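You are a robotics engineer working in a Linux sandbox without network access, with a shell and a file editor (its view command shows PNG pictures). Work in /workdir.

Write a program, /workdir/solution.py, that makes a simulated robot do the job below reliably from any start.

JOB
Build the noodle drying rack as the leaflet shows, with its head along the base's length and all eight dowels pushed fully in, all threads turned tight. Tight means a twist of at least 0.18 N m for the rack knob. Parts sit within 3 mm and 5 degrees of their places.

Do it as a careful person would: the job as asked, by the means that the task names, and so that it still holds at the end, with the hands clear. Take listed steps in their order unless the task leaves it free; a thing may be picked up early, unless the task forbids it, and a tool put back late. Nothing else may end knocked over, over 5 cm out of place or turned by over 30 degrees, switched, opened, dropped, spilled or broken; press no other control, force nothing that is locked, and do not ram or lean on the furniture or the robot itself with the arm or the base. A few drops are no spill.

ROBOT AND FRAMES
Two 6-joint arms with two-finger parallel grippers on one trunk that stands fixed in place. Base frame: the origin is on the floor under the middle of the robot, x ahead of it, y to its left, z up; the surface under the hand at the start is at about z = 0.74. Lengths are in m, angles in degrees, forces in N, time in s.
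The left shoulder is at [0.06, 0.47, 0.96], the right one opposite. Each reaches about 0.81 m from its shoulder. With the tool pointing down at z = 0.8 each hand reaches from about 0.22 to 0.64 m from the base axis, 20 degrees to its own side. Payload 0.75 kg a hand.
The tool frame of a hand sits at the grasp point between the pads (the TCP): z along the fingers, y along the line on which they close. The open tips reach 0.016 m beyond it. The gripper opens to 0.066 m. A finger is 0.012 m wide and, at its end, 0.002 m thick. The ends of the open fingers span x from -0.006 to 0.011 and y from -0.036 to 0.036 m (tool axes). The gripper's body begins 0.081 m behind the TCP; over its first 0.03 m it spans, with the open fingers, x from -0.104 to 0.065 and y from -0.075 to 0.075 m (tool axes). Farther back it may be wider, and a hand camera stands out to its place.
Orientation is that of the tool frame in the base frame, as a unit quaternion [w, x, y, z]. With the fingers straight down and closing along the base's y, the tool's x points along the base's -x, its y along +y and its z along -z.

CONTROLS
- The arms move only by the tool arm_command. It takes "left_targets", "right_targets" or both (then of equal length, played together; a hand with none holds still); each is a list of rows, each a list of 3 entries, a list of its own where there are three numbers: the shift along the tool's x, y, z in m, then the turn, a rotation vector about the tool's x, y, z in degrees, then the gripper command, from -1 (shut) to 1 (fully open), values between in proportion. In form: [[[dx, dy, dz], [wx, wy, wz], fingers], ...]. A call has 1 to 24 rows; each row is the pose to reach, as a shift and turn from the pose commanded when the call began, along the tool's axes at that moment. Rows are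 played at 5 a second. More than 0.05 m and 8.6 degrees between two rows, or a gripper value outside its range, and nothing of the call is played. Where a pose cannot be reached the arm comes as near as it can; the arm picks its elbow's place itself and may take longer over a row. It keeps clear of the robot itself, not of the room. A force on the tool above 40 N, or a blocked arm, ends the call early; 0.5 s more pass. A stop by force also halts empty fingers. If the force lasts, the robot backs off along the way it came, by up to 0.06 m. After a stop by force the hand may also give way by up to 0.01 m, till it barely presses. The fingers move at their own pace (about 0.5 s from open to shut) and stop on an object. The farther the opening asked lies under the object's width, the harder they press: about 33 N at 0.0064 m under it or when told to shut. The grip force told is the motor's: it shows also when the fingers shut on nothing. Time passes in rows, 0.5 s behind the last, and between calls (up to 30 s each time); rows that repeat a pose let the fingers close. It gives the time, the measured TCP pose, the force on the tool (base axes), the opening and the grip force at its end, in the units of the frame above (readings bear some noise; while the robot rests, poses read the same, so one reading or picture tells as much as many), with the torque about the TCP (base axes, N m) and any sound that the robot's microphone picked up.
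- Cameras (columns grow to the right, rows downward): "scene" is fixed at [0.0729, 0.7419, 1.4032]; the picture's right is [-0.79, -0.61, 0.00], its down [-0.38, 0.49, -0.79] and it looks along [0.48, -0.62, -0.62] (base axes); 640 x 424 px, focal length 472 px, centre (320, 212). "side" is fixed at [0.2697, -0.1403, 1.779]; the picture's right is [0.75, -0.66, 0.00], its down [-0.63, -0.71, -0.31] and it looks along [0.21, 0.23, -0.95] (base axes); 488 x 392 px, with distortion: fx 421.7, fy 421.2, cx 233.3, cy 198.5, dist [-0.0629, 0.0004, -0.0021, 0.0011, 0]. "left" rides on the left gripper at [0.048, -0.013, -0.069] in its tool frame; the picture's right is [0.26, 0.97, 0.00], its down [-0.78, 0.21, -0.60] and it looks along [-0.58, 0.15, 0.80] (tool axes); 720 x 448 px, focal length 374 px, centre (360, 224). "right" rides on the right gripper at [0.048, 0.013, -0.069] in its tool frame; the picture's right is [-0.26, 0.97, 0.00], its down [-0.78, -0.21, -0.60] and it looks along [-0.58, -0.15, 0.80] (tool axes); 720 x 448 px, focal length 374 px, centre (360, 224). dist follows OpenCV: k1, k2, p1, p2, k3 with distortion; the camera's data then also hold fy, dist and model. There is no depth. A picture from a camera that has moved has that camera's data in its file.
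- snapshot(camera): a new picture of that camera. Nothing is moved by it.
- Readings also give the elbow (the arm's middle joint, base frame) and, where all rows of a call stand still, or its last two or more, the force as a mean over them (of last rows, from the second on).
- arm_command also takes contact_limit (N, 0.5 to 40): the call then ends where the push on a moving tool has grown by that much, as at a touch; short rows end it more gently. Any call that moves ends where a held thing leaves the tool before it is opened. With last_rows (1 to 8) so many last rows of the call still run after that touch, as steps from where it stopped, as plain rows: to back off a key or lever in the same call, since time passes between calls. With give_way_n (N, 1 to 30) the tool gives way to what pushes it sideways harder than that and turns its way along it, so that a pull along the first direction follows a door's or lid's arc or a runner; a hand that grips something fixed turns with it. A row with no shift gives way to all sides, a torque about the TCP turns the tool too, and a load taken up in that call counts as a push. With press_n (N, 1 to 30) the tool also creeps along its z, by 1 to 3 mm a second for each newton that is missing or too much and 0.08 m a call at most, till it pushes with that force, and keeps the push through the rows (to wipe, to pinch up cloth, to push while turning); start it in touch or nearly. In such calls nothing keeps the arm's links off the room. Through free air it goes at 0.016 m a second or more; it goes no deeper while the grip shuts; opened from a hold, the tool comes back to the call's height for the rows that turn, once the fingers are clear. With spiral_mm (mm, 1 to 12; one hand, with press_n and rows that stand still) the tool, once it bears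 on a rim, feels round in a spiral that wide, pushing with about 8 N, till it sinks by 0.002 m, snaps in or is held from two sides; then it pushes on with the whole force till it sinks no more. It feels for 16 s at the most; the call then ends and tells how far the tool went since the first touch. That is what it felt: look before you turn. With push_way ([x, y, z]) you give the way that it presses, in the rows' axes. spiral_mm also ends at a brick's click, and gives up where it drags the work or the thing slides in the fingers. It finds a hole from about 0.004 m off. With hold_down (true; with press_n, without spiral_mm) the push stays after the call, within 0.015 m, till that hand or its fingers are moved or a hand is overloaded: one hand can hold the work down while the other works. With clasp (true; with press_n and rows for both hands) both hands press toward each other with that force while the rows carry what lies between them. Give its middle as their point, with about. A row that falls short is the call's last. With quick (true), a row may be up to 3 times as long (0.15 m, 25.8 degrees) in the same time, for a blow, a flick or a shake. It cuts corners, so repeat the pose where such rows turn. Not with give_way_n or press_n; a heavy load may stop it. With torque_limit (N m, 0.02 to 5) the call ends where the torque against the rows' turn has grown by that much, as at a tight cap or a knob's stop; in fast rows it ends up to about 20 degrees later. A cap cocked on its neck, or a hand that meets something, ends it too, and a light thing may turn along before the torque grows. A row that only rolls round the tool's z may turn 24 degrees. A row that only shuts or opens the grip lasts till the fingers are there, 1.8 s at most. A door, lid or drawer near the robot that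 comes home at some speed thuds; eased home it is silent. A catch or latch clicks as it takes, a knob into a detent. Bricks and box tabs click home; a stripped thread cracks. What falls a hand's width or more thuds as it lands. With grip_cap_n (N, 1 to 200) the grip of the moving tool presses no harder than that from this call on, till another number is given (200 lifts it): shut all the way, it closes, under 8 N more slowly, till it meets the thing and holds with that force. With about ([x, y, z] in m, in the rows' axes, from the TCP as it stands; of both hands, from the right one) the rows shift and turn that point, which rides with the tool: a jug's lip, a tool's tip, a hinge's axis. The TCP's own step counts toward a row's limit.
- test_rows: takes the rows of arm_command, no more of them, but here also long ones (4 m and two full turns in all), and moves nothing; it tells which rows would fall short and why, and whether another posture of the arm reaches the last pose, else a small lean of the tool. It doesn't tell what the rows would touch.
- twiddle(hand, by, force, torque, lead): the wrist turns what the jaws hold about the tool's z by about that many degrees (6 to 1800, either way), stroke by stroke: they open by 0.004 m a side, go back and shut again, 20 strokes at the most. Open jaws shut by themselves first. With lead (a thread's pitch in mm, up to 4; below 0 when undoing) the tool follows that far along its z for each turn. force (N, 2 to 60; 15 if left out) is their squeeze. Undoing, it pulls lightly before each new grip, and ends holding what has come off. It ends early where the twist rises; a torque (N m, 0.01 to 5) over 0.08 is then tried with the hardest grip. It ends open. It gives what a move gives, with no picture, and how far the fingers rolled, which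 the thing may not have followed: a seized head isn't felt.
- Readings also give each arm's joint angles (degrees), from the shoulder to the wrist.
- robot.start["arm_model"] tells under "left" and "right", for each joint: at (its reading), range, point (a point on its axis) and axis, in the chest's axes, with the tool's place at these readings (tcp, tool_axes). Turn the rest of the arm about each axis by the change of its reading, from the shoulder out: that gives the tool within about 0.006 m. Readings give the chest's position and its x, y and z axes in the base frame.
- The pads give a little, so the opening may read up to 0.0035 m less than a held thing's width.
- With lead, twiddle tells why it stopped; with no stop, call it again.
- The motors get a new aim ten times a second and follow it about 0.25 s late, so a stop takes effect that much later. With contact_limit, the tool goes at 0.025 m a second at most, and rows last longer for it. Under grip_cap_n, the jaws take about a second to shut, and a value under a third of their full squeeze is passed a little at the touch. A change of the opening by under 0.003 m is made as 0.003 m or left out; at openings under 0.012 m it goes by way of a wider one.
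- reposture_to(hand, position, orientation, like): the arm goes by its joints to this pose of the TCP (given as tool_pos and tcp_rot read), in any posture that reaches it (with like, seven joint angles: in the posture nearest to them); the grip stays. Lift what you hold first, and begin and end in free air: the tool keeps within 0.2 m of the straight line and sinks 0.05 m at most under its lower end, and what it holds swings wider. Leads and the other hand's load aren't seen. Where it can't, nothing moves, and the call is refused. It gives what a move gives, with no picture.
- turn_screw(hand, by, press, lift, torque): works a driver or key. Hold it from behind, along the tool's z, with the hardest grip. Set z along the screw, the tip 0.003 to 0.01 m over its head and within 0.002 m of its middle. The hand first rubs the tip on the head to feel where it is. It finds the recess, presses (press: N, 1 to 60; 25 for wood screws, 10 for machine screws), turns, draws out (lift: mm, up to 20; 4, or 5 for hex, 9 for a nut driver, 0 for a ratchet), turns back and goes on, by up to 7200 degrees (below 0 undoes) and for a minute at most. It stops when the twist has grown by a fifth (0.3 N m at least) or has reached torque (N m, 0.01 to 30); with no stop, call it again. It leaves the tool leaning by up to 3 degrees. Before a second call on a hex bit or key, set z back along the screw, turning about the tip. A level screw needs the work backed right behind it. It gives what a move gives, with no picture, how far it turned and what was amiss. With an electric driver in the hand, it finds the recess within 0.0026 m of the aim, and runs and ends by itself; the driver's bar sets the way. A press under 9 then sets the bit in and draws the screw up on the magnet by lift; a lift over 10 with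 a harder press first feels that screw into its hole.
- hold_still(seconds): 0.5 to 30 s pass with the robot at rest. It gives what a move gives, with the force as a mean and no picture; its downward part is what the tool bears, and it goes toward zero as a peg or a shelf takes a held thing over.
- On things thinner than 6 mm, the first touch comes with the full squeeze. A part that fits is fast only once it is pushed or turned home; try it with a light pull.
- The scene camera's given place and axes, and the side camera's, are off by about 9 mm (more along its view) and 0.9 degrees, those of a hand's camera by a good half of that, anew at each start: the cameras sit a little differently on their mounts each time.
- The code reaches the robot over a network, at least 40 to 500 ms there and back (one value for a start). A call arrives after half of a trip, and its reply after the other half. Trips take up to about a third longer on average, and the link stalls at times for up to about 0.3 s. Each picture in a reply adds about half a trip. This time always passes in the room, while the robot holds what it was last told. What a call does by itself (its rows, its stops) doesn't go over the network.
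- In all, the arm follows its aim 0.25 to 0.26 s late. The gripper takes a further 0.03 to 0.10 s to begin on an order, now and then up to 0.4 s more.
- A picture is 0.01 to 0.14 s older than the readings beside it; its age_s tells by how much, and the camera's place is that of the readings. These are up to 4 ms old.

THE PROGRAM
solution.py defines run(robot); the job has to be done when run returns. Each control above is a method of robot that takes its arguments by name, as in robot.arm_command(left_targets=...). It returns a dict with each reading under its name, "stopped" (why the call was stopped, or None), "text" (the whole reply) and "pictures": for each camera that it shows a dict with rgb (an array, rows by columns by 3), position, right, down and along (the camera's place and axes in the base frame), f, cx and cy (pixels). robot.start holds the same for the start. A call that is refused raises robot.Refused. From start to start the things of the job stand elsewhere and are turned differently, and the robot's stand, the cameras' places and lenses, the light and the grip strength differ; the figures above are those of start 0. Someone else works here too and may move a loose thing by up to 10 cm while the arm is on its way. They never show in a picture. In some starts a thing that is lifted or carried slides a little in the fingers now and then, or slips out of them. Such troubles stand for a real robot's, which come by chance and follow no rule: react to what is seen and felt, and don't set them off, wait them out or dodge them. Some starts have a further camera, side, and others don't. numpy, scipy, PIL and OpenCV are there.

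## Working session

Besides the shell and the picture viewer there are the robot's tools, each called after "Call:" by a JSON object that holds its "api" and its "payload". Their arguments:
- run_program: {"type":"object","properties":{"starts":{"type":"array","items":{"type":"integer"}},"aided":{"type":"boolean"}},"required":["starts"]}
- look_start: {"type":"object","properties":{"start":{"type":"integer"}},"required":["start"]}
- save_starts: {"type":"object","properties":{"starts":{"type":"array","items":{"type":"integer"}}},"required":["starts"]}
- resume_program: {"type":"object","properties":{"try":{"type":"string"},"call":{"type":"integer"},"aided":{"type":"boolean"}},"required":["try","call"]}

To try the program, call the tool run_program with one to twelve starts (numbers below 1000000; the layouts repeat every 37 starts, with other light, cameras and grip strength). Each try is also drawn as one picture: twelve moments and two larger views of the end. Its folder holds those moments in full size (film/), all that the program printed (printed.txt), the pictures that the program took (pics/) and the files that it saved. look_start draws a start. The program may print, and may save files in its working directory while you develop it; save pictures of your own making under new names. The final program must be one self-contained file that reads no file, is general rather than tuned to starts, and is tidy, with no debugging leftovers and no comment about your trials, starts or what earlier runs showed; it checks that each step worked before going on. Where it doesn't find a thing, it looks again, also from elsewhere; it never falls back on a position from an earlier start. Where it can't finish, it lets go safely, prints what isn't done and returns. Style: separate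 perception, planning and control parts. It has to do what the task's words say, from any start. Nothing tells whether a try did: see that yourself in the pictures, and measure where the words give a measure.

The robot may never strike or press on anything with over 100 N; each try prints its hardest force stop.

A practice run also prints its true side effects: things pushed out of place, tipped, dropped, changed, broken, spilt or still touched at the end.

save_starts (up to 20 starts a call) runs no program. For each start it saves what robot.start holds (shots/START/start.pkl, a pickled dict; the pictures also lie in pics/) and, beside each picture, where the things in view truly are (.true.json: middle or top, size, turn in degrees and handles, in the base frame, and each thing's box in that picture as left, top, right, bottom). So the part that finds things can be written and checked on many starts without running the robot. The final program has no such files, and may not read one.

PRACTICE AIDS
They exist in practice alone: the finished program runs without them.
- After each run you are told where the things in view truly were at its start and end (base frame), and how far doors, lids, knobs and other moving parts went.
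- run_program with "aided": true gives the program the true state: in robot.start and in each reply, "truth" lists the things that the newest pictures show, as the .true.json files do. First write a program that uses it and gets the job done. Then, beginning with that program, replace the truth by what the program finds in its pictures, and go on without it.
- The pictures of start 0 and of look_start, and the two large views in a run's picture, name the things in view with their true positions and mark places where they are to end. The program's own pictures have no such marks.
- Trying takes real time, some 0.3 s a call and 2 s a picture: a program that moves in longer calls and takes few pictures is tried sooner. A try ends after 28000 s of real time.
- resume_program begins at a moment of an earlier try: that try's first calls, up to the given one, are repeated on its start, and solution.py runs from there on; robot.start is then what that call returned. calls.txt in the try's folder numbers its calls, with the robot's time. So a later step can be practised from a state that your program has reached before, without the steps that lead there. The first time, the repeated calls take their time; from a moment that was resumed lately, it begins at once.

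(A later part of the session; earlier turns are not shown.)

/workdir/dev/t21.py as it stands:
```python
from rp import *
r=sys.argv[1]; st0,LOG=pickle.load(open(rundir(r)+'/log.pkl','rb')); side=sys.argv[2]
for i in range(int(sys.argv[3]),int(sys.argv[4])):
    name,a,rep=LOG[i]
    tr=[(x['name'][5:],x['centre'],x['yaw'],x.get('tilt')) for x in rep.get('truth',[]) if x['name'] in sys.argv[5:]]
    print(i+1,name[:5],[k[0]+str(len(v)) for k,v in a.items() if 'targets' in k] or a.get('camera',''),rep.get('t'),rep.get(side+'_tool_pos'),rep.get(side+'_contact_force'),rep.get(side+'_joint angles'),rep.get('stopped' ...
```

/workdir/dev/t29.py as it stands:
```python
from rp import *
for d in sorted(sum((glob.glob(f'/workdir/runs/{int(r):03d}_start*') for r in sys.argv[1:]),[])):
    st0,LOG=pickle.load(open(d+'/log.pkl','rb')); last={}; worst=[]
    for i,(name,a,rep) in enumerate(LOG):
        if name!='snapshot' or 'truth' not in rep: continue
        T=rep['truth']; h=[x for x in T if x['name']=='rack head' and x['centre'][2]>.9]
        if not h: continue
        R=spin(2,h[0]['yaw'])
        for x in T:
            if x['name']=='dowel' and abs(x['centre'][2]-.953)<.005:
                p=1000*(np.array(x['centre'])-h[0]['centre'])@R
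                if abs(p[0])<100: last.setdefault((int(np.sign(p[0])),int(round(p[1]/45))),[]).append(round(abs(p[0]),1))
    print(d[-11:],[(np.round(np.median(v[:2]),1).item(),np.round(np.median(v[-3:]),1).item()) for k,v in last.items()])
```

Call:
{"api": "run_program", "payload": {"starts": [52,53,54,55,56,57,58,59,60,61,62,63], "aided": true}}

```text
start 52: the program ran to its end; ended at 1653 s after 756 calls; force stops 0; side effects: none; picture: runs/048_start52/film.png
truly, at the start (base frame, m): rack base middle [0.575, 0.033, 0.757], turned 40.0 degrees; rack post middle [0.392, 0.314, 0.755], turned 78.0 degrees; rack head middle [0.415, -0.247, 0.755], turned -11.0 degrees; dowel middle [0.559, 0.332, 0.764], turned -73.0 degrees; dowel middle [0.596, 0.344, 0.764], turned -73.0 degrees; dowel middle [0.632, 0.355, 0.764], turned -73.0 degrees; dowel middle [0.668, 0.367, 0.764], turned -73.0 degrees; dowel middle [0.561, -0.244, 0.764], turned -120.0 degrees; dowel middle [0.595, -0.263, 0.764], turned -120.0 degrees; dowel middle [0.628, -0.282, 0.764], turned -120.0 degrees; dowel middle [0.661, -0.301, 0.764], turned -120.0 degrees; rack knob middle [0.4, 0.137, 0.753], turned 20.0 degrees; dowel rest middle [0.613, 0.349, 0.751], turned -73.0 degrees
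truly, at the end (base frame, m): rack base middle [0.435, -0.103, 0.757], turned 94.0 degrees; rack post middle [0.435, -0.103, 0.865], turned 5.0 degrees; rack head middle [0.435, -0.103, 0.955], turned 95.0 degrees; dowel middle [0.34, -0.028, 0.953], turned -85.0 degrees; dowel middle [0.392, -0.023, 0.953], turned -85.0 degrees; dowel middle [0.466, -0.017, 0.953], turned -87.0 degrees; dowel middle [0.518, -0.013, 0.953], turned -87.0 degrees; dowel middle [0.477, -0.183, 0.953], turned -87.0 degrees; dowel middle [0.529, -0.178, 0.953], turned -86.0 degrees; dowel middle [0.355, -0.194, 0.953], turned -85.0 degrees; dowel middle [0.407, -0.189, 0.953], turned -85.0 degrees; rack knob middle [0.435, -0.103, 0.983], turned -72.0 degrees
calls 756 real 1550 the knob onto the stud: the left hand does not get to its place | The rack is built. |

start 53: the program ran to its end; ended at 1325 s after 636 calls; force stops 0; side effects: none; picture: runs/048_start53/film.png
truly, at the start (base frame, m): rack base middle [0.468, -0.063, 0.757], turned -38.0 degrees; rack post middle [0.322, 0.243, 0.755], turned 86.0 degrees; rack head middle [0.387, -0.331, 0.755], turned -159.0 degrees; dowel middle [0.56, 0.235, 0.764], turned -68.0 degrees; dowel middle [0.595, 0.25, 0.764], turned -68.0 degrees; dowel middle [0.63, 0.264, 0.764], turned -68.0 degrees; dowel middle [0.665, 0.278, 0.764], turned -68.0 degrees; dowel middle [0.522, -0.354, 0.764], turned -88.0 degrees; dowel middle [0.562, -0.353, 0.764], turned -88.0 degrees; dowel middle [0.6, -0.352, 0.764], turned -88.0 degrees; dowel middle [0.638, -0.351, 0.764], turned -88.0 degrees; rack knob middle [0.395, 0.114, 0.753], turned -120.0 degrees; dowel rest middle [0.612, 0.256, 0.751], turned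 -68.0 degrees
truly, at the end (base frame, m): rack base middle [0.404, -0.082, 0.757], turned -70.0 degrees; rack post middle [0.404, -0.082, 0.865], turned -70.0 degrees; rack head middle [0.404, -0.082, 0.955], turned 110.0 degrees; dowel middle [0.294, -0.034, 0.953], turned -71.0 degrees; dowel middle [0.34, -0.017, 0.953], turned -68.0 degrees; dowel middle [0.412, 0.009, 0.953], turned -72.0 degrees; dowel middle [0.461, 0.026, 0.953], turned -72.0 degrees; dowel middle [0.4, -0.173, 0.953], turned -69.0 degrees; dowel middle [0.351, -0.19, 0.953], turned -70.0 degrees; dowel middle [0.467, -0.148, 0.953], turned -70.0 degrees; dowel middle [0.515, -0.131, 0.953], turned -71.0 degrees; rack knob middle [0.404, -0.082, 0.983], turned -85.0 degrees
calls 636 real 1299 The rack is built. |

start 54: the program ran to its end; ended at 1539 s after 662 calls; force stops 0; side effects: none; picture: runs/048_start54/film.png
truly, at the start (base frame, m): rack base middle [0.49, -0.05, 0.757], turned 6.0 degrees; rack post middle [0.357, 0.215, 0.755], turned 96.0 degrees; rack head middle [0.348, -0.332, 0.755], turned -9.0 degrees; dowel middle [0.446, 0.155, 0.764], turned -60.0 degrees; dowel middle [0.479, 0.174, 0.764], turned -60.0 degrees; dowel middle [0.512, 0.194, 0.764], turned -60.0 degrees; dowel middle [0.545, 0.213, 0.764], turned -60.0 degrees; dowel middle [0.46, -0.375, 0.764], turned -58.0 degrees; dowel middle [0.494, -0.354, 0.764], turned -58.0 degrees; dowel middle [0.526, -0.334, 0.764], turned -58.0 degrees; dowel middle [0.558, -0.314, 0.764], turned -58.0 degrees; rack knob middle [0.328, -0.162, 0.753], turned 27.0 degrees; dowel rest middle [0.495, 0.183, 0.751], turned -60.0 degrees; dowel rest middle [0.509, -0.344, 0.751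], turned -58.0 degrees
truly, at the end (base frame, m): rack base middle [0.344, -0.053, 0.757], turned 80.0 degrees; rack post middle [0.345, -0.052, 0.865], turned -10.0 degrees; rack head middle [0.345, -0.052, 0.955], turned -100.0 degrees; dowel middle [0.445, 0.014, 0.953], turned -100.0 degrees; dowel middle [0.393, 0.023, 0.953], turned -98.0 degrees; dowel middle [0.273, 0.045, 0.953], turned -101.0 degrees; dowel middle [0.325, 0.035, 0.953], turned -101.0 degrees; dowel middle [0.244, -0.119, 0.953], turned 81.0 degrees; dowel middle [0.296, -0.128, 0.953], turned 82.0 degrees; dowel middle [0.416, -0.15, 0.953], turned 79.0 degrees; dowel middle [0.367, -0.141, 0.953], turned 81.0 degrees; rack knob middle [0.345, -0.052, 0.983], turned 137.0 degrees; dowel rest middle [0.51, -0.344, 0.751], turned -58.0 degrees
calls 662 real 1470 The rack is built. |

start 55: the program ran to its end; ended at 1525 s after 700 calls; force stops 0; side effects: none; picture: runs/048_start55/film.png
truly, at the start (base frame, m): rack base middle [0.516, -0.042, 0.757], turned -25.0 degrees; rack post middle [0.316, 0.199, 0.755], turned 93.0 degrees; rack head middle [0.33, -0.293, 0.755], turned -179.0 degrees; dowel middle [0.49, 0.227, 0.764], turned -102.0 degrees; dowel middle [0.528, 0.219, 0.764], turned -102.0 degrees; dowel middle [0.565, 0.211, 0.764], turned -102.0 degrees; dowel middle [0.602, 0.204, 0.764], turned -102.0 degrees; dowel middle [0.449, -0.327, 0.764], turned -97.0 degrees; dowel middle [0.488, -0.331, 0.764], turned -97.0 degrees; dowel middle [0.526, -0.336, 0.764], turned -97.0 degrees; dowel middle [0.564, -0.34, 0.764], turned -97.0 degrees; rack knob middle [0.341, 0.023, 0.753], turned -77.0 degrees; dowel rest middle [0.545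, 0.215, 0.751], turned -102.0 degrees; dowel rest middle [0.506, -0.334, 0.751], turned -97.0 degrees
truly, at the end (base frame, m): rack base middle [0.38, -0.111, 0.757], turned -65.0 degrees; rack post middle [0.38, -0.111, 0.865], turned -65.0 degrees; rack head middle [0.38, -0.111, 0.955], turned 115.0 degrees; dowel middle [0.266, -0.072, 0.953], turned -66.0 degrees; dowel middle [0.311, -0.051, 0.953], turned -64.0 degrees; dowel middle [0.378, -0.02, 0.953], turned -66.0 degrees; dowel middle [0.426, 0.002, 0.953], turned -67.0 degrees; dowel middle [0.335, -0.223, 0.953], turned -65.0 degrees; dowel middle [0.493, -0.15, 0.953], turned -66.0 degrees; dowel middle [0.383, -0.201, 0.953], turned -64.0 degrees; dowel middle [0.448, -0.171, 0.953], turned -65.0 degrees; rack knob middle [0.38, -0.111, 0.983], turned 128.0 degrees
calls 700 real 1440 dowel 3 into the left side: the dowel did not go into its hole | The rack is built. |

start 56: the program ran to its end; ended at 1593 s after 707 calls; force stops 0; side effects: none; picture: runs/048_start56/film.png
truly, at the start (base frame, m): rack base middle [0.496, 0.057, 0.757], turned 62.0 degrees; rack post middle [0.302, 0.274, 0.755], turned 88.0 degrees; rack head middle [0.341, -0.247, 0.755], turned -13.0 degrees; dowel middle [0.554, 0.287, 0.764], turned -73.0 degrees; dowel middle [0.591, 0.299, 0.764], turned -73.0 degrees; dowel middle [0.627, 0.31, 0.764], turned -73.0 degrees; dowel middle [0.663, 0.321, 0.764], turned -73.0 degrees; dowel middle [0.446, -0.331, 0.764], turned -67.0 degrees; dowel middle [0.483, -0.316, 0.764], turned -67.0 degrees; dowel middle [0.518, -0.301, 0.764], turned -67.0 degrees; dowel middle [0.553, -0.286, 0.764], turned -67.0 degrees; rack knob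 middle [0.538, -0.117, 0.753], turned 63.0 degrees; dowel rest middle [0.608, 0.304, 0.751], turned -73.0 degrees; dowel rest middle [0.5, -0.309, 0.751], turned -67.0 degrees; leaflet middle [0.774, -0.044, 0.873], turned -82.0 degrees
truly, at the end (base frame, m): rack base middle [0.351, -0.053, 0.757], turned 85.0 degrees; rack post middle [0.351, -0.053, 0.865], turned -4.0 degrees; rack head middle [0.351, -0.053, 0.955], turned -94.0 degrees; dowel middle [0.271, 0.036, 0.953], turned -95.0 degrees; dowel middle [0.391, 0.027, 0.953], turned -92.0 degrees; dowel middle [0.444, 0.024, 0.953], turned -93.0 degrees; dowel middle [0.321, 0.032, 0.953], turned -94.0 degrees; dowel middle [0.31, -0.133, 0.953], turned 86.0 degrees; dowel middle [0.258, -0.13, 0.953], turned 86.0 degrees; dowel middle [0.38, -0.138, 0.953], turned 85.0 degrees; dowel middle [0.432, -0.142, 0.953], turned 85.0 degrees; rack knob middle [0.351, -0.053, 0.983], turned 32.0 degrees
calls 707 real 1545 dowel 4 into the right side: the dowel did not go into its hole | The rack is built. |

start 57: the program ran to its end; ended at 1350 s after 645 calls; force stops 0; side effects: none; picture: runs/048_start57/film.png
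truly, at the start (base frame, m): rack base middle [0.539, -0.058, 0.757], turned 89.0 degrees; rack post middle [0.332, 0.211, 0.755], turned 96.0 degrees; rack head middle [0.36, -0.08, 0.755], turned 179.0 degrees; dowel middle [0.482, 0.207, 0.764], turned -82.0 degrees; dowel middle [0.52, 0.212, 0.764], turned -82.0 degrees; dowel middle [0.557, 0.217, 0.764], turned -82.0 degrees; dowel middle [0.595, 0.222, 0.764], turned -82.0 degrees; dowel middle [0.523, -0.366, 0.764], turned -63.0 degrees; dowel middle [0.558, -0.348, 0.764], turned -63.0 degrees; dowel middle [0.592, -0.331, 0.764], turned -63.0 degrees; dowel middle [0.626, -0.314, 0.764], turned -63.0 degrees; rack knob middle [0.434, -0.26, 0.753], turned -18.0 degrees; dowel rest middle [0.538, 0.215, 0.751], turned -82.0 degrees; dowel rest middle [0.574, -0.34, 0.751], turned -63.0 degrees
truly, at the end (base frame, m): rack base middle [0.388, -0.102, 0.757], turned 110.0 degrees; rack post middle [0.388, -0.102, 0.865], turned -69.0 degrees; rack head middle [0.388, -0.102, 0.955], turned 110.0 degrees; dowel middle [0.441, 0.007, 0.953], turned -70.0 degrees; dowel middle [0.394, -0.011, 0.953], turned -71.0 degrees; dowel middle [0.324, -0.037, 0.953], turned -68.0 degrees; dowel middle [0.277, -0.054, 0.953], turned -71.0 degrees; dowel middle [0.334, -0.21, 0.953], turned 110.0 degrees; dowel middle [0.382, -0.192, 0.953], turned 109.0 degrees; dowel middle [0.451, -0.167, 0.953], turned 111.0 degrees; dowel middle [0.499, -0.149, 0.953], turned 110.0 degrees; rack knob middle [0.388, -0.102, 0.983], turned 170.0 degrees
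calls 645 real 1331 dowel 4 into the left side: the dowel did not go into its hole | The rack is built. |

start 58: the program ran to its end; ended at 1638 s after 704 calls; force stops 0; side effects: none; picture: runs/048_start58/film.png
truly, at the start (base frame, m): rack base middle [0.495, 0.031, 0.757], turned 178.0 degrees; rack post middle [0.351, 0.243, 0.755], turned 91.0 degrees; rack head middle [0.361, -0.3, 0.755], turned 19.0 degrees; dowel middle [0.496, 0.266, 0.764], turned -83.0 degrees; dowel middle [0.534, 0.27, 0.764], turned -83.0 degrees; dowel middle [0.572, 0.275, 0.764], turned -83.0 degrees; dowel middle [0.609, 0.28, 0.764], turned -83.0 degrees; dowel middle [0.568, -0.297, 0.764], turned -89.0 degrees; dowel middle [0.608, -0.296, 0.764], turned -89.0 degrees; dowel middle [0.646, -0.295, 0.764], turned -89.0 degrees; dowel middle [0.684, -0.294, 0.764], turned -89.0 degrees; rack knob middle [0.35, -0.043, 0.753], turned -94.0 degrees; dowel rest middle [0.552, 0.272, 0.751], turned -83.0 degrees
truly, at the end (base frame, m): rack base middle [0.39, -0.082, 0.757], turned 100.0 degrees; rack post middle [0.39, -0.082, 0.865], turned -79.0 degrees; rack head middle [0.39, -0.082, 0.955], turned -79.0 degrees; dowel middle [0.287, -0.016, 0.953], turned -78.0 degrees; dowel middle [0.34, -0.007, 0.953], turned -80.0 degrees; dowel middle [0.409, 0.006, 0.953], turned -78.0 degrees; dowel middle [0.461, 0.016, 0.953], turned -79.0 degrees; dowel middle [0.37, -0.17, 0.953], turned -80.0 degrees; dowel middle [0.439, -0.157, 0.953], turned -80.0 degrees; dowel middle [0.321, -0.179, 0.953], turned -78.0 degrees; dowel middle [0.491, -0.147, 0.953], turned -80.0 degrees; rack knob middle [0.39, -0.082, 0.983], turned 156.0 degrees
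calls 704 real 1587 dowel 1 into the right side: the dowel did not go into its hole | The rack is built. |

start 59: the program ran to its end; ended at 1426 s after 630 calls; force stops 0; side effects: none; picture: runs/048_start59/film.png
truly, at the start (base frame, m): rack base middle [0.428, -0.075, 0.757], turned 129.0 degrees; rack post middle [0.295, 0.235, 0.755], turned 96.0 degrees; rack head middle [0.322, -0.349, 0.755], turned 8.0 degrees; dowel middle [0.543, 0.268, 0.764], turned -114.0 degrees; dowel middle [0.577, 0.252, 0.764], turned -114.0 degrees; dowel middle [0.612, 0.237, 0.764], turned -114.0 degrees; dowel middle [0.647, 0.221, 0.764], turned -114.0 degrees; dowel middle [0.426, -0.359, 0.764], turned -107.0 degrees; dowel middle [0.463, -0.371, 0.764], turned -107.0 degrees; dowel middle [0.5, -0.382, 0.764], turned -107.0 degrees; dowel middle [0.536, -0.393, 0.764], turned -107.0 degrees; rack knob middle [0.37, 0.262, 0.753], turned 168.0 degrees; dowel rest middle [0.481, -0.376, 0.751], turned -107.0 degrees; dowel rest middle [0.594, 0.245, 0.751], turned -114.0 degrees
truly, at the end (base frame, m): rack base middle [0.37, -0.097, 0.757], turned 115.0 degrees; rack post middle [0.37, -0.096, 0.865], turned -65.0 degrees; rack head middle [0.37, -0.097, 0.955], turned 115.0 degrees; dowel middle [0.304, -0.036, 0.953], turned -66.0 degrees; dowel middle [0.367, -0.006, 0.953], turned 115.0 degrees; dowel middle [0.253, -0.059, 0.953], turned 117.0 degrees; dowel middle [0.415, 0.016, 0.953], turned 114.0 degrees; dowel middle [0.326, -0.209, 0.953], turned -65.0 degrees; dowel middle [0.373, -0.187, 0.953], turned -64.0 degrees; dowel middle [0.485, -0.135, 0.953], turned -65.0 degrees; dowel middle [0.438, -0.157, 0.953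], turned -65.0 degrees; rack knob middle [0.37, -0.096, 0.983], turned 165.0 degrees; dowel rest middle [0.482, -0.376, 0.751], turned -107.0 degrees
calls 630 real 1404 The rack is built. |

start 60: the program ran to its end; ended at 1546 s after 744 calls; force stops 0; side effects: none; picture: runs/048_start60/film.png
truly, at the start (base frame, m): rack base middle [0.535, 0.04, 0.757], turned -14.0 degrees; rack post middle [0.329, 0.269, 0.755], turned 78.0 degrees; rack head middle [0.296, -0.265, 0.755], turned 7.0 degrees; dowel middle [0.469, 0.292, 0.764], turned -99.0 degrees; dowel middle [0.506, 0.286, 0.764], turned -99.0 degrees; dowel middle [0.544, 0.28, 0.764], turned -99.0 degrees; dowel middle [0.581, 0.274, 0.764], turned -99.0 degrees; dowel middle [0.475, -0.199, 0.764], turned -90.0 degrees; dowel middle [0.514, -0.199, 0.764], turned -90.0 degrees; dowel middle [0.552, -0.199, 0.764], turned -90.0 degrees; dowel middle [0.59, -0.198, 0.764], turned -90.0 degrees; rack knob middle [0.372, 0.095, 0.753], turned 120.0 degrees; dowel rest middle [0.532, -0.199, 0.751], turned -90.0 degrees; dowel rest middle [0.524, 0.283, 0.751], turned -99.0 degrees
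truly, at the end (base frame, m): rack base middle [0.357, 0.014, 0.757], turned -77.0 degrees; rack post middle [0.357, 0.014, 0.865], turned -76.0 degrees; rack head middle [0.357, 0.014, 0.955], turned -78.0 degrees; dowel middle [0.254, 0.077, 0.953], turned -78.0 degrees; dowel middle [0.424, 0.114, 0.953], turned -77.0 degrees; dowel middle [0.373, 0.103, 0.953], turned -76.0 degrees; dowel middle [0.304, 0.088, 0.953], turned -78.0 degrees; dowel middle [0.289, -0.086, 0.953], turned -78.0 degrees; dowel middle [0.41, -0.059, 0.953], turned -78.0 degrees; dowel middle [0.34, -0.075, 0.953], turned -78.0 degrees; dowel middle [0.459, -0.048, 0.953], turned -79.0 degrees; rack knob middle [0.357, 0.014, 0.983], turned -120.0 degrees
calls 744 real 1510 the post into the base: a move was stopped: stopped in row 7 (left hand): the held thing l | the head onto the post: the post seems to have been moved | the knob tight: the left hand does not get to its place | dowel 4 into the right side: the dowel did not go into its hole | The rack is built. |

start 61: the program ran to its end; ended at 1835 s after 804 calls; force stops 0; side effects: none; picture: runs/048_start61/film.png
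truly, at the start (base frame, m): rack base middle [0.4, -0.033, 0.757], turned -6.0 degrees; rack post middle [0.312, 0.313, 0.755], turned 78.0 degrees; rack head middle [0.602, -0.03, 0.755], turned -169.0 degrees; dowel middle [0.469, 0.293, 0.764], turned -95.0 degrees; dowel middle [0.507, 0.29, 0.764], turned -95.0 degrees; dowel middle [0.545, 0.287, 0.764], turned -95.0 degrees; dowel middle [0.583, 0.284, 0.764], turned -95.0 degrees; dowel middle [0.307, -0.272, 0.764], turned -90.0 degrees; dowel middle [0.347, -0.272, 0.764], turned -90.0 degrees; dowel middle [0.385, -0.272, 0.764], turned -90.0 degrees; dowel middle [0.423, -0.272, 0.764], turned -90.0 degrees; rack knob middle [0.318, 0.145, 0.753], turned 125.0 degrees; dowel rest middle [0.525, 0.289, 0.751], turned -95.0 degrees; dowel rest middle [0.365, -0.272, 0.751], turned -90.0 degrees
truly, at the end (base frame, m): rack base middle [0.361, -0.041, 0.757], turned -65.0 degrees; rack post middle [0.361, -0.041, 0.865], turned -155.0 degrees; rack head middle [0.361, -0.041, 0.955], turned 114.0 degrees; dowel middle [0.409, 0.071, 0.953], turned -66.0 degrees; dowel middle [0.295, 0.021, 0.953], turned -67.0 degrees; dowel middle [0.36, 0.05, 0.953], turned -66.0 degrees; dowel middle [0.248, 0.001, 0.953], turned -67.0 degrees; dowel middle [0.362, -0.131, 0.953], turned -66.0 degrees; dowel middle [0.314, -0.152, 0.953], turned -66.0 degrees; dowel middle [0.429, -0.102, 0.953], turned -65.0 degrees; dowel middle [0.474, -0.082, 0.953], turned -67.0 degrees; rack knob middle [0.361, -0.041, 0.983], turned 109.0 degrees; dowel rest middle [0.37, -0.271, 0.751], turned -91.0 degrees
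calls 804 real 1755 the knob tight: the knob jammed on its thread | The rack is built. |

start 62: the program ran to its end; ended at 1722 s after 802 calls; force stops 0; side effects: none; picture: runs/048_start62/film.png
truly, at the start (base frame, m): rack base middle [0.511, -0.094, 0.757], turned 112.0 degrees; rack post middle [0.449, 0.177, 0.755], turned 72.0 degrees; rack head middle [0.378, -0.485, 0.755], turned 16.0 degrees; dowel middle [0.554, 0.234, 0.764], turned -108.0 degrees; dowel middle [0.59, 0.222, 0.764], turned -108.0 degrees; dowel middle [0.626, 0.21, 0.764], turned -108.0 degrees; dowel middle [0.662, 0.199, 0.764], turned -108.0 degrees; dowel middle [0.498, -0.355, 0.764], turned -87.0 degrees; dowel middle [0.537, -0.353, 0.764], turned -87.0 degrees; dowel middle [0.575, -0.351, 0.764], turned -87.0 degrees; dowel middle [0.613, -0.35, 0.764], turned -87.0 degrees; rack knob middle [0.322, 0.096, 0.753], turned 90.0 degrees; dowel rest middle [0.607, 0.217, 0.751], turned -108.0 degrees
truly, at the end (base frame, m): rack base middle [0.405, -0.111, 0.757], turned 106.0 degrees; rack post middle [0.405, -0.111, 0.865], turned -73.0 degrees; rack head middle [0.405, -0.111, 0.955], turned 106.0 degrees; dowel middle [0.297, -0.056, 0.953], turned -74.0 degrees; dowel middle [0.349, -0.041, 0.953], turned -75.0 degrees; dowel middle [0.417, -0.021, 0.953], turned -74.0 degrees; dowel middle [0.465, -0.007, 0.953], turned -72.0 degrees; dowel middle [0.513, -0.167, 0.953], turned -74.0 degrees; dowel middle [0.464, -0.181, 0.953], turned -73.0 degrees; dowel middle [0.343, -0.216, 0.953], turned -74.0 degrees; dowel middle [0.395, -0.201, 0.953], turned -73.0 degrees; rack knob middle [0.405, -0.111, 0.983], turned 92.0 degrees
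calls 802 real 1762 dowel 3 into the left side: the dowel did not go into its hole | dowel 4 into the left side: the dowel did not go into its hole | dowel 4 into the left side: the dowel did not go into its hole | dowel 3 into the right side: the dowel did not go into its hole | dowel 3 into the right side: the dowel did not go into its hole | The rack is built. |

start 63: the program ran to its end; ended at 1332 s after 649 calls; force stops 0; side effects: none; picture: runs/048_start63/film.png
truly, at the start (base frame, m): rack base middle [0.502, 0.046, 0.757], turned -113.0 degrees; rack post middle [0.32, 0.323, 0.755], turned 73.0 degrees; rack head middle [0.334, -0.21, 0.755], turned 166.0 degrees; dowel middle [0.503, 0.298, 0.764], turned -67.0 degrees; dowel middle [0.538, 0.313, 0.764], turned -67.0 degrees; dowel middle [0.573, 0.327, 0.764], turned -67.0 degrees; dowel middle [0.608, 0.342, 0.764], turned -67.0 degrees; dowel middle [0.452, -0.216, 0.764], turned -82.0 degrees; dowel middle [0.491, -0.211, 0.764], turned -82.0 degrees; dowel middle [0.529, -0.205, 0.764], turned -82.0 degrees; dowel middle [0.566, -0.2, 0.764], turned -82.0 degrees; rack knob middle [0.302, -0.022, 0.753], turned -6.0 degrees; dowel rest middle [0.509, -0.208, 0.751], turned -82.0 degrees; dowel rest middle [0.555, 0.32, 0.751], turned -67.0 degrees
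truly, at the end (base frame, m): rack base middle [0.348, -0.027, 0.757], turned -88.0 degrees; rack post middle [0.348, -0.027, 0.865], turned 2.0 degrees; rack head middle [0.348, -0.027, 0.955], turned 92.0 degrees; dowel middle [0.258, 0.053, 0.953], turned -89.0 degrees; dowel middle [0.379, 0.058, 0.953], turned -87.0 degrees; dowel middle [0.432, 0.059, 0.953], turned -87.0 degrees; dowel middle [0.309, 0.055, 0.953], turned -88.0 degrees; dowel middle [0.264, -0.113, 0.953], turned -87.0 degrees; dowel middle [0.317, -0.111, 0.953], turned -86.0 degrees; dowel middle [0.387, -0.108, 0.953], turned -88.0 degrees; dowel middle [0.439, -0.107, 0.953], turned -88.0 degrees; rack knob middle [0.348, -0.027, 0.983], turned -22.0 degrees
calls 649 real 1294 The rack is built. |
```

```bash
cd /workdir/dev; export OMP_NUM_THREADS=1; python t29.py 48; cd ../runs; grep -h "check_dowel False" 048*/out.txt | wc -l; grep -B7 "does not get to its place" 048_start52/out.txt 048_start60/out.txt | cut -c1-190; grep -h "slide base" 048*/out.txt | cut -c1-110; grep -B5 "did not go into" 048_start62/out.txt | cut -c1-170
```

```text
048_start52 [(81.8, 83.0), (82.7, 83.4), (82.8, 83.0), (83.1, 82.4), (83.1, 83.7), (83.8, 83.2), (82.7, 83.4), (82.9, 82.9)]
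048_start53 [(84.6, 82.7), (82.9, 83.0), (82.5, 82.8), (84.1, 82.0), (84.2, 83.4), (83.1, 84.1), (83.9, 83.6), (84.0, 84.0)]
048_start54 [(84.0, 83.0), (82.9, 82.2), (82.4, 82.2), (83.5, 82.4), (83.3, 83.5), (83.4, 83.4), (83.5, 83.8), (84.2, 84.2)]
048_start55 [(83.1, 83.5), (82.7, 83.5), (83.9, 83.3), (84.0, 83.0), (82.5, 82.5), (82.4, 82.8), (82.7, 83.1), (83.1, 83.1)]
048_start56 [(84.2, 83.2), (83.1, 82.7), (83.5, 82.6), (82.5, 83.3), (83.5, 83.3), (82.4, 82.7), (83.3, 82.8), (83.1, 83.1)]
048_start57 [(84.3, 83.1), (83.2, 83.0), (84.1, 83.5), (82.9, 84.3), (83.3, 83.0), (83.1, 82.5), (82.3, 82.6), (82.1, 82.1)]
048_start58 [(82.6, 84.4), (83.4, 83.2), (83.0, 82.8), (83.4, 82.7), (82.0, 82.1), (82.8, 82.6), (82.4, 83.0), (83.1, 83.1)]
048_start59 [(83.5, 83.9), (83.6, 83.2), (83.7, 83.7), (82.5, 83.4), (83.6, 82.9), (83.0, 82.8), (82.7, 83.1), (83.0, 83.0)]
048_start60 [(83.3, 83.0), (83.4, 83.4), (82.8, 83.7), (82.8, 83.9), (82.8, 83.7), (82.8, 83.5), (82.4, 82.4), (81.9, 81.9)]
048_start61 [(82.8, 84.3), (83.5, 83.5), (82.6, 83.5), (82.3, 82.8), (82.3, 82.3), (82.6, 82.6), (83.3, 83.4), (83.4, 83.4)]
048_start62 [(83.3, 82.6), (83.0, 82.7), (82.2, 83.2), (83.2, 83.4), (82.9, 83.8), (83.6, 83.8), (83.6, 83.6), (83.6, 83.6)]
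048_start63 [(83.5, 83.1), (83.3, 83.3), (83.8, 83.9), (83.5, 83.0), (83.5, 83.0), (82.8, 82.9), (82.3, 82.3), (83.1, 83.1)]
0
048_start52/out.txt-== 5 the knob onto the stud call 229 t=554.3 real 480
048_start52/out.txt-   [232] measure knob 57/65x53/61 d=[ 0.3 -0.2 -0.5] 0.4deg
048_start52/out.txt-   [235] measure knob 53/61x49/57 d=[-0.5 -0.1  0.4] 0.1deg
048_start52/out.txt-   [240] measure knob 41/56x36/49 d=[-0.9  0.9  0.4] 0.3deg
048_start52/out.txt-   [229-242] take knob left cost 2.0 gap 0.035
048_start52/out.txt-   [249] measure head 336/403x185/199 d=[ 2.2 -0.3  2.3] 1.3deg knob 135/171x94/129 d=[ 1.5 -0.9  1.9] 0.7deg relerr [ 0.6 -1.5  0.9]
048_start52/out.txt-   [242-249] present [24.94  0.7 ]
048_start52/out.txt:the knob onto the stud: the left hand does not get to its place
--
048_start60/out.txt-== 6 the knob tight call 225 t=503.7 real 468
048_start60/out.txt-   [229] measure head 70/71x9/9 d=[ 0.4  1.4 -0.8] 0.4deg knob 49/56x46/53 d=[-0.5  1.5  0.6] 0.4deg relerr [-1.  -0.1  1.4]
048_start60/out.txt-   [306] STOP a move was stopped: stopped in row 10 (left hand): the torque grew by the amount asked; the commanded pose is now the measured one
048_start60/out.txt-      roll 140.0 at 59.7 gap 0.0347 twist -0.03
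048_start60/out.txt-   [314] measure head 253/285x136/137 d=[-1.1 -2.1  0.7] 0.6deg knob 109/125x92/107 d=[-1.  -1.9 -1.7] 0.1deg relerr [0.1 0.1 0.1]
048_start60/out.txt-   [314-314] inspect [-4.94  0.31]
048_start60/out.txt-   [318] measure head 69/71x10/10 d=[ 0.6  2.2 -0.6] 0.3deg knob 54/57x50/53 d=[ 0.5  2.5 -0.1] 0.3deg relerr [-0.1  0.2  0.5]
048_start60/out.txt:the knob tight: the left hand does not get to its place
   [113-143] slide base right [ 0.43 -0.1 ] turn 38 want -11 -> [ 0.43 -0.09] -22
   [143-168] slide base right [ 0.43 -0.1 ] turn 24 want 3 -> [ 0.43 -0.1 ] -6
   [168-197] slide base left [ 0.43 -0.1 ] turn 19 want 13 -> [ 0.43 -0.1 ] 4
   [94-124] slide base right [ 0.41 -0.08] turn -38 want 14 -> [ 0.41 -0.08] 19
   [106-129] slide base right [ 0.35 -0.08] turn 89 want 4 -> [ 0.35 -0.07] -22
   [129-157] slide base right [ 0.35 -0.06] turn 17 want -5 -> [ 0.35 -0.06] -11
   [110-134] slide base right [ 0.37 -0.11] turn -43 want 23 -> [ 0.39 -0.1 ] 25
   [132-157] slide base right [ 0.35 -0.06] turn 22 want -5 -> [ 0.35 -0.05] -4
   [104-125] slide base right [ 0.39 -0.1 ] turn 23 want 22 -> [ 0.39 -0.1 ] 21
   [111-142] slide base left [ 0.39 -0.07] turn -82 want 5 -> [ 0.39 -0.08] 9
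   [86-118] slide base right [ 0.37 -0.1 ] turn -15 want 23 -> [ 0.37 -0.1 ] 25
   [128-153] slide base left [0.36 0.04] turn -73 want 5 -> [0.36 0.02] 14
   [100-127] slide base right [ 0.36 -0.04] turn -61 want 23 -> [ 0.36 -0.04] 24
   [105-137] slide base right [ 0.4  -0.11] turn -8 want 14 -> [ 0.4  -0.11] 15
   [119-145] slide base right [ 0.35 -0.03] turn 26 want 4 -> [ 0.35 -0.02] 3
   [416] measure head 124/142x22/36 d=[-0.7  0.2  0.1] 0.2deg dowel 91/96x24/24 d=[ 0.3 -1.2 -2.9] 0.7deg relerr [ 2.1  2.5 -0.4]
   [412-416] present [43.22  2.37]
   [418] measure head 135/167x88/97 d=[-1.5 -1.  -0.3] 0.3deg
   [428-429] advance want 18 got [20.33  3.96]
   [433] press 23.1 | 3:0.1 6:0.2 9:0.3 9:-0.3 | drift [1.1 1.1 0.7]
dowel 3 into the left side: the dowel did not go into its hole
--
   [488] measure head 86/88x41/42 d=[-1.6  0.3  0.7] 0.2deg dowel 89/97x18/18 d=[-0.1 -0.3 -2.4] 0.5deg relerr [ 2.2  0.5 -0.5]
   [484-488] present [43.65  3.67]
   [490] measure head 84/109x42/53 d=[-1.2 -1.5  0.2] 0.8deg
   [499-500] advance want 18 got [20.4   2.87]
   [504] press 23.7 | 3:0.1 6:0.5 9:0.9 9:0.5 | drift [3.4 1.4 0.9]
dowel 4 into the left side: the dowel did not go into its hole
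   [510] measure head 87/87x39/39 d=[ 0.2 -0.6 -0. ] 0.4deg dowel 84/92x18/18 d=[-1.3  1.7  0.9] 3.5deg relerr [ 1.4  0.6 -0.6]
   [506-510] present [49.21  2.6 ]
   [512] measure head 101/123x61/67 d=[-1.3 -0.8  0.5] 0.3deg
   [525-526] advance want 18 got [20.14  3.44]
   [530] press 23.2 | 3:0.1 6:0.2 9:0.6 9:-0.1 | drift [6.7 1.4 0.3]
dowel 4 into the left side: the dowel did not go into its hole
--
   [669] measure head 145/186x80/111 d=[0.6 0.2 2. ] 0.4deg dowel 88/89x2/2 d=[-0.6  1.1 -3.5] 1.1deg relerr [-0.6 -3.8 -2.1]
   [664-669] present [44.6  10.66]
   [671] measure head 98/105x46/51 d=[ 0.7 -0.1  0.3] 0.3deg
   [686-687] advance want 18 got [24.34  2.17]
   [691] press 24.8 | 3:-0.1 6:0.0 9:0.0 9:-0.4 | drift [0.9 0.9 0.8]
dowel 3 into the right side: the dowel did not go into its hole
   [697] measure head 169/197x90/113 d=[-0.9 -0.7 -0.5] 0.5deg dowel 99/99x12/12 d=[-1.2  0.2 -0. ] 0.1deg relerr [-0.9 -2.8 -1.2]
   [693-697] present [43.92  2.6 ]
   [699] measure head 75/95x20/37 d=[ 1.5 -0.1  0. ] 0.4deg
   [708-709] advance want 18 got [25.36  3.5 ]
   [713] press 26.1 | 3:0.1 6:0.2 9:0.2 9:0.3 | drift [0.7 0.5 0.2]
dowel 3 into the right side: the dowel did not go into its hole
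```

```bash
cd /workdir/dev; export OMP_NUM_THREADS=1; python t21.py 48:52 left 249 268 | cut -c1-150; python t21.py 48:60 left 317 342 | cut -c1-150; sed -n '/^== 7/,/^== 15/p' ../runs/048_start62/out.txt | grep -v "measure dowel" | cut -c1-170; head -8 ../runs/048_start62/out.txt
```

```text
250 arm_c ['l5'] 600.2 [0.4297, -0.1013, 1.0299] [4.0, -5.5, 3.8] [56.3, 45.1, 0.0, 35.1, 3.1, 59.0, -1.5]  
251 arm_c ['l5'] 601.9 [0.4281, -0.1017, 1.0306] [-9.1, 14.4, -6.0] [56.3, 45.2, 0.0, 34.7, 3.5, 59.6, -1.9]  
252 arm_c ['l6'] 603.8 [0.4294, -0.1031, 1.0321] [-0.5, 0.2, -1.5] [56.4, 45.2, 0.0, 34.6, 3.0, 59.0, -1.2]  
253 arm_c ['l7'] 605.9 [0.4301, -0.1019, 1.0168] [12.0, -17.5, 3.7] [56.3, 44.4, 0.0, 38.9, 3.4, 55.9, -1.6]  
254 arm_c ['l6'] 607.8 [0.4299, -0.1015, 1.025] [5.7, -8.3, 1.1] [56.3, 44.2, 0.0, 37.9, 3.1, 56.6, -1.5]  
255 arm_c ['l6'] 609.9 [0.4293, -0.1013, 1.0202] [1.1, -1.9, 0.6] [56.4, 44.5, 0.0, 38.0, 3.1, 56.9, -1.4]  
256 arm_c ['l5'] 611.6 [0.4293, -0.1029, 1.0241] [8.7, -13.7, 3.9] [56.4, 44.4, 0.0, 37.6, 3.3, 56.6, -1.4]  
257 arm_c ['l5'] 613.3 [0.4297, -0.1026, 1.0191] [1.2, -3.3, -1.4] [56.4, 44.4, 0.0, 38.6, 3.2, 55.9, -1.4]  
258 arm_c ['l5'] 615.0 [0.4301, -0.1022, 1.0172] [8.9, -13.9, 4.8] [56.4, 44.9, 0.0, 37.7, 3.0, 56.8, -1.4]  
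259 arm_c ['l5'] 616.7 [0.4287, -0.1012, 1.0241] [6.3, -9.7, 2.6] [56.4, 44.0, 0.0, 38.5, 3.2, 56.4, -1.4]  
260 arm_c ['l5'] 618.4 [0.4305, -0.1028, 1.0138] [7.6, -13.0, 3.1] [56.4, 45.0, 0.0, 38.2, 3.1, 56.2, -1.5]  
261 arm_c ['l7'] 620.6 [0.429, -0.1013, 1.0318] [-5.6, 8.3, -4.8] [56.4, 44.0, 0.0, 37.2, 3.2, 57.4, -1.5]  
262 arm_c ['l5'] 622.4 [0.4289, -0.1018, 1.0414] [2.4, -5.2, 3.2] [56.4, 44.8, 0.0, 33.7, 3.2, 59.9, -1.5]  
263 arm_c ['l5'] 624.2 [0.4287, -0.1019, 1.0354] [-9.1, 13.2, -5.7] [56.3, 44.8, 0.0, 34.8, 3.3, 59.2, -1.5]  
264 snaps left None None None None  []
265 arm_c ['r11'] 627.4 [0.4288, -0.102, 1.0368] [-6.9, 11.1, -4.4] [56.3, 44.8, 0.0, 34.6, 3.4, 59.3, -1.5]  
266 snaps right None None None None  []
267 arm_c ['r10'] 630.4 [0.4289, -0.102, 1.0373] [-5.9, 7.8, -3.6] [56.3, 44.8, 0.0, 34.5, 3.4, 59.3, -1.5]  
268 snaps right None None None None  []
318 snaps left None None None None  []
319 arm_c ['l6'] 728.9 [0.3507, 0.0178, 1.0264] [0.3, -0.4, 1.6] [55.8, 31.5, 0.0, 51.3, 3.9, 87.9, -0.6]  
320 arm_c ['l5'] 730.5 [0.3499, 0.0189, 1.0239] [-1.4, 0.7, -0.2] [55.8, 31.5, 0.0, 51.6, 4.0, 88.0, -0.8]  
321 arm_c ['l10'] 733.2 [0.356, 0.0103, 0.9971] [-8.6, 13.5, -4.8] [55.8, 42.7, 0.0, 36.4, 3.9, 99.5, -0.9]  
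322 arm_c ['l5'] 734.9 [0.3548, 0.0109, 0.9884] [8.8, -14.0, 7.0] [55.8, 42.9, 0.0, 37.8, 4.1, 98.8, -0.9]  
323 arm_c ['l6'] 736.7 [0.3553, 0.0109, 0.9936] [6.3, -8.5, 1.4] [55.8, 42.5, 0.0, 37.5, 3.9, 99.0, -0.9]  
324 arm_c ['l5'] 738.3 [0.3549, 0.0103, 0.9968] [-5.7, 7.8, -3.8] [55.8, 42.6, 0.0, 36.7, 4.2, 99.5, -0.9]  
325 arm_c ['l5'] 740.0 [0.3556, 0.011, 0.9965] [-7.7, 11.2, -6.3] [55.8, 42.9, 0.0, 36.3, 3.9, 99.8, -0.9]  
326 arm_c ['l5'] 741.6 [0.3553, 0.0101, 0.9935] [1.1, -1.3, -2.1] [55.8, 42.7, 0.0, 37.1, 4.2, 99.0, -0.9]  
327 arm_c ['l5'] 743.2 [0.3558, 0.0107, 0.9911] [11.5, -16.3, 5.5] [55.8, 42.7, 0.0, 37.7, 3.9, 98.7, -0.9]  
328 arm_c ['l5'] 745.0 [0.3547, 0.0107, 0.9979] [-5.3, 8.9, -4.5] [55.8, 42.8, 0.0, 36.3, 4.1, 99.9, -0.8]  
329 arm_c ['l5'] 746.6 [0.3555, 0.0113, 0.9892] [-5.1, 6.9, -5.3] [55.8, 42.9, 0.0, 37.7, 3.8, 99.0, -0.9]  
330 arm_c ['l3'] 747.9 [0.3555, 0.0111, 0.9924] [2.6, -3.3, 0.8] [55.8, 42.9, 0.0, 37.1, 3.8, 99.3, -0.9]  
331 arm_c ['l3'] 749.1 [0.3554, 0.0111, 0.9925] [2.6, -3.6, 0.3] [55.8, 42.8, 0.0, 37.1, 3.8, 99.3, -0.9]  
332 arm_c ['l3'] 750.3 [0.3555, 0.0112, 0.989] [8.0, -13.5, 4.1] [55.8, 42.9, 0.0, 37.7, 3.8, 98.9, -0.1]  
333 arm_c ['l11'] 753.3 [0.3461, 0.0226, 1.0397] [6.8, -9.9, 2.7] [55.9, 26.5, 0.0, 57.4, 4.2, 83.0, -0.7]  
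334 arm_c ['l5'] 755.0 [0.3465, 0.0248, 1.0389] [-3.5, 5.2, -5.1] [55.9, 26.5, 0.0, 57.5, 3.7, 83.3, -1.1]  
335 snaps left None None None None  []
336 arm_c ['l6'] 757.4 [0.3519, 0.018, 1.0281] [-7.0, 10.8, -5.0] [55.6, 31.6, 0.0, 50.7, 4.1, 88.3, -1.1]  
337 arm_c ['l5'] 759.0 [0.3501, 0.0191, 1.0243] [-1.7, 3.7, -4.2] [55.8, 31.2, 0.0, 52.1, 3.9, 87.6, -1.0]  
338 arm_c ['l10'] 761.7 [0.3539, 0.0123, 0.9944] [2.4, -3.4, 1.7] [55.8, 41.6, 0.0, 39.0, 4.1, 98.3, -0.6]  
339 arm_c ['l3'] 762.9 [0.3536, 0.0128, 0.9905] [10.3, -13.3, 4.3] [55.8, 41.6, 0.0, 39.8, 4.0, 97.8, -0.6]  
340 arm_c ['l3'] 764.3 [0.3532, 0.0131, 0.9945] [-5.5, 8.5, -4.3] [55.8, 41.5, 0.0, 39.1, 4.0, 98.4, -0.6]  
341 arm_c ['l10'] 767.0 [0.3542, 0.0126, 0.996] [5.6, -8.8, 3.7] [55.8, 41.5, 0.0, 38.9, 4.0, 98.3, 149.8]  
342 arm_c ['l3'] 768.2 [0.3541, 0.0126, 0.996] [5.7, -7.0, 4.2] [55.8, 41.5, 0.0, 38.9, 4.0, 98.3, 149.8]  
== 7 dowel 1 into the left side call 312 t=743.2 real 674
   [312-325] take dowel left cost 0.6 gap 0.0106
   [329] measure head 108/114x48/50 d=[ 1.  -0.8  1.3] 0.8deg dowel 77/82x18/18 d=[ 0.4 -2.9 -2.9] 0.2deg relerr [1.6 2.7 0.1]
   [325-329] present [45.22  6.92]
   [331] measure head 159/189x108/113 d=[-0.9 -0.5 -1.1] 0.4deg
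   [339-340] advance want 18 got [18.15  0.21]
   [350] press 18.0 | 3:3.4 3:6.9 3:10.5 3:14.1 3:17.7 3:18.9 6:18.9 9:19.2 12:19.3 12:19.2 | drift [2.7 2.1 2.3]
   [356] measure head 172/182x115/124 d=[ 0.9  0.8 -0.3] 1.1deg
   [353-356] check_dowel True 0.2
== 8 dowel 2 into the left side call 356 t=831.3 real 760
   [356-370] take dowel left cost 0.2 gap 0.0102
   [374] measure head 137/137x33/33 d=[-1.2  0.1  0.2] 0.2deg dowel 61/71x12/16 d=[ 0.7 -2.3 -0.9] 0.2deg relerr [ 1.5  2.1 -0.3]
   [370-374] present [45.2   5.67]
   [376] measure head 116/147x68/72 d=[-1.  -1.2 -0.9] 0.1deg
   [381-382] advance want 18 got [18.22  0.69]
   [395] press 18.3 | 3:1.9 3:3.6 3:5.6 3:7.4 3:10.1 3:12.3 3:14.9 3:17.8 3:18.9 6:19.3 9:19.1 12:19.1 12:18.7 | drift [1.8 1.6 1.5]
   [401] measure head 183/188x121/123 d=[ 0.8 -0.5 -0.5] 0.2deg
   [398-401] check_dowel True 0.4
== 9 dowel 3 into the left side call 401 t=921.5 real 857
   [401-412] take dowel left cost 1.9 gap 0.0106
   [416] measure head 124/142x22/36 d=[-0.7  0.2  0.1] 0.2deg dowel 91/96x24/24 d=[ 0.3 -1.2 -2.9] 0.7deg relerr [ 2.1  2.5 -0.4]
   [412-416] present [43.22  2.37]
   [418] measure head 135/167x88/97 d=[-1.5 -1.  -0.3] 0.3deg
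   [428-429] advance want 18 got [20.33  3.96]
   [433] press 23.1 | 3:0.1 6:0.2 9:0.3 9:-0.3 | drift [1.1 1.1 0.7]
dowel 3 into the left side: the dowel did not go into its hole
   [439] measure head 120/135x24/35 d=[ 0.3 -0.7  0.1] 0.8deg dowel 81/85x18/18 d=[ 0.2 -1.9  0.3] 0.5deg relerr [1.2 0.9 0.1]
   [435-439] present [44.3   2.52]
   [441] measure head 129/161x81/91 d=[-1.4 -0.4 -0.3] 0.4deg
   [451-452] advance want 18 got [17.86  0.61]
   [461] press 17.8 | 3:5.1 3:10.5 3:16.8 3:18.8 3:19.0 6:19.2 9:19.2 12:19.4 12:19.2 | drift [2.3 3.3 3.3]
   [467] measure head 76/79x45/48 d=[ 1.2  1.3 -1. ] 0.6deg
   [464-467] check_dowel True 0.7
== 10 dowel 4 into the left side call 467 t=1051.3 real 993
   [467-484] take dowel left cost 2.6 gap 0.0102
   [488] measure head 86/88x41/42 d=[-1.6  0.3  0.7] 0.2deg dowel 89/97x18/18 d=[-0.1 -0.3 -2.4] 0.5deg relerr [ 2.2  0.5 -0.5]
   [484-488] present [43.65  3.67]
   [490] measure head 84/109x42/53 d=[-1.2 -1.5  0.2] 0.8deg
   [499-500] advance want 18 got [20.4   2.87]
   [504] press 23.7 | 3:0.1 6:0.5 9:0.9 9:0.5 | drift [3.4 1.4 0.9]
dowel 4 into the left side: the dowel did not go into its hole
   [510] measure head 87/87x39/39 d=[ 0.2 -0.6 -0. ] 0.4deg dowel 84/92x18/18 d=[-1.3  1.7  0.9] 3.5deg relerr [ 1.4  0.6 -0.6]
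   [506-510] present [49.21  2.6 ]
   [512] measure head 101/123x61/67 d=[-1.3 -0.8  0.5] 0.3deg
   [525-526] advance want 18 got [20.14  3.44]
   [530] press 23.2 | 3:0.1 6:0.2 9:0.6 9:-0.1 | drift [6.7 1.4 0.3]
dowel 4 into the left side: the dowel did not go into its hole
   [536] measure head 77/79x39/39 d=[-0.3  0.   0.1] 0.8deg dowel 89/95x18/18 d=[-0.1 -0.1  1.2] 2.8deg relerr [1.4 0.1 0.6]
   [532-536] present [45.54  3.64]
   [538] measure head 97/122x57/64 d=[-1.4 -1.  -0.1] 0.4deg
   [547-548] advance want 18 got [17.97  0.62]
   [556] press 18.1 | 3:5.9 3:12.3 3:17.3 3:17.7 6:17.6 9:18.0 12:18.0 12:17.0 | drift [3.8 2.6 3.7]
   [562] measure head 141/152x71/82 d=[-0.2 -0.2 -0.3] 0.1deg
   [559-562] check_dowel True 0.8
== 11 dowel 1 into the right side call 562 t=1237.1 real 1204
   [562-576] take dowel right cost 0.5 gap 0.0106
   [581] measure head 71/92x27/29 d=[ 0.1 -0.4 -1.1] 0.3deg dowel 81/90x15/18 d=[-0.5 -1.1 -2.3] 0.8deg relerr [-0.8 -3.   0.3]
   [576-581] present [45.33  2.45]
   [583] measure head 83/131x39/79 d=[0.4 0.2 2.3] 0.2deg
   [589-590] advance want 18 got [18.57  1.2 ]
   [603] press 18.4 | 3:2.1 3:4.9 3:8.1 3:11.1 3:13.2 3:13.3 6:13.5 9:13.9 12:13.8 15:14.2 18:16.0 18:16.7 18:16.4 | drift [2.1 2.4 0.7]
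   [609] measure head 154/163x68/76 d=[ 0.5 -0.8  0.3] 1.0deg
   [606-609] check_dowel True 0.0
== 12 dowel 2 into the right side call 609 t=1333.6 real 1306
   [609-621] take dowel right cost 0.1 gap 0.0106
   [626] measure head 106/141x50/74 d=[0.2 0.3 0.8] 0.4deg dowel 60/61x3/4 d=[-0.7  1.4 -1.5] 0.3deg relerr [-0.4 -4.5 -0.1]
   [621-626] present [44.01  1.57]
   [628] measure head 85/107x25/41 d=[-0.1  0.5  1. ] 0.1deg
   [637-638] advance want 18 got [18.48  0.25]
   [648] press 18.5 | 3:2.2 3:4.3 3:6.9 3:12.0 3:14.9 3:15.3 6:15.5 9:15.5 12:15.5 12:15.3 | drift [1.2 2.  1.3]
   [654] measure head 180/187x92/97 d=[-0.8  0.6 -1.2] 0.6deg
   [651-654] check_dowel True 0.0
== 13 dowel 3 into the right side call 654 t=1421.4 real 1407
   [654-664] take dowel right cost 0.1 gap 0.0102
   [669] measure head 145/186x80/111 d=[0.6 0.2 2. ] 0.4deg dowel 88/89x2/2 d=[-0.6  1.1 -3.5] 1.1deg relerr [-0.6 -3.8 -2.1]
   [664-669] present [44.6  10.66]
   [671] measure head 98/105x46/51 d=[ 0.7 -0.1  0.3] 0.3deg
   [686-687] advance want 18 got [24.34  2.17]
   [691] press 24.8 | 3:-0.1 6:0.0 9:0.0 9:-0.4 | drift [0.9 0.9 0.8]
dowel 3 into the right side: the dowel did not go into its hole
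   [697] measure head 169/197x90/113 d=[-0.9 -0.7 -0.5] 0.5deg dowel 99/99x12/12 d=[-1.2  0.2 -0. ] 0.1deg relerr [-0.9 -2.8 -1.2]
   [693-697] present [43.92  2.6 ]
   [699] measure head 75/95x20/37 d=[ 1.5 -0.1  0. ] 0.4deg
   [708-709] advance want 18 got [25.36  3.5 ]
   [713] press 26.1 | 3:0.1 6:0.2 9:0.2 9:0.3 | drift [0.7 0.5 0.2]
dowel 3 into the right side: the dowel did not go into its hole
   [719] measure head 177/207x94/118 d=[ 0.8  0.9 -0.5] 0.2deg dowel 97/98x9/9 d=[0.1 1.2 0.8] 0.5deg relerr [-0.8 -3.3  0.4]
   [715-719] present [44.49  1.46]
   [721] measure head 82/103x28/45 d=[ 0.8 -0.8  1. ] 0.2deg
   [734-735] advance want 18 got [23.6   2.31]
   [742] press 24.3 | 3:-0.1 6:0.3 9:13.7 9:21.5 9:22.1 12:22.0 12:21.4 | drift [2.6 5.4 2.9]
   [748] measure head 88/96x50/58 d=[ 0.3  0.4 -0.5] 0.7deg
   [745-748] check_dowel True 0.0
== 14 dowel 4 into the right side call 748 t=1608.1 real 1647
   [748-756] take dowel right cost 0.1 gap 0.0106
   [761] measure head 77/115x34/69 d=[-1.5 -0.6  0.9] 0.3deg dowel 77/81x2/2 d=[-1.5 -0.3 -3.4] 0.2deg relerr [ 0.5 -5.7 -0.8]
   [756-761] present [45.24  2.89]
   [763] measure head 63/78x25/38 d=[ 1.6 -0.4  0.1] 0.3deg
   [768-769] advance want 18 got [15.76  0.1 ]
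   [778] press 15.9 | 3:7.0 3:10.4 3:10.7 6:10.8 9:11.1 12:11.1 15:11.1 18:11.3 18:11.1 | drift [1.5 6.7 2. ]
   [785] measure head 76/83x43/49 d=[ 1.1  0.4 -1.5] 0.2deg
   [781-785] check_dowel True 0.0
== 15 a last look at dowel 3 into the right side call 785 t=1682.1 real 1733
== 0 looking over the table call 0 t=0.0 real 0
   calibrate 12 [1.29 1.61 1.83]
   calibrate 12 [1.39 1.64 1.98]
   [59] find_missing: still {} []
   calibrate 21 [1.27 1.86 2.38]
== 1 finding all parts call 59 t=162.5 real 184
== 2 the post into the base call 59 t=162.5 real 184
   [63] measure post 70/70x8/8 d=[-0.5 -0.7  0.5] 0.3deg
```

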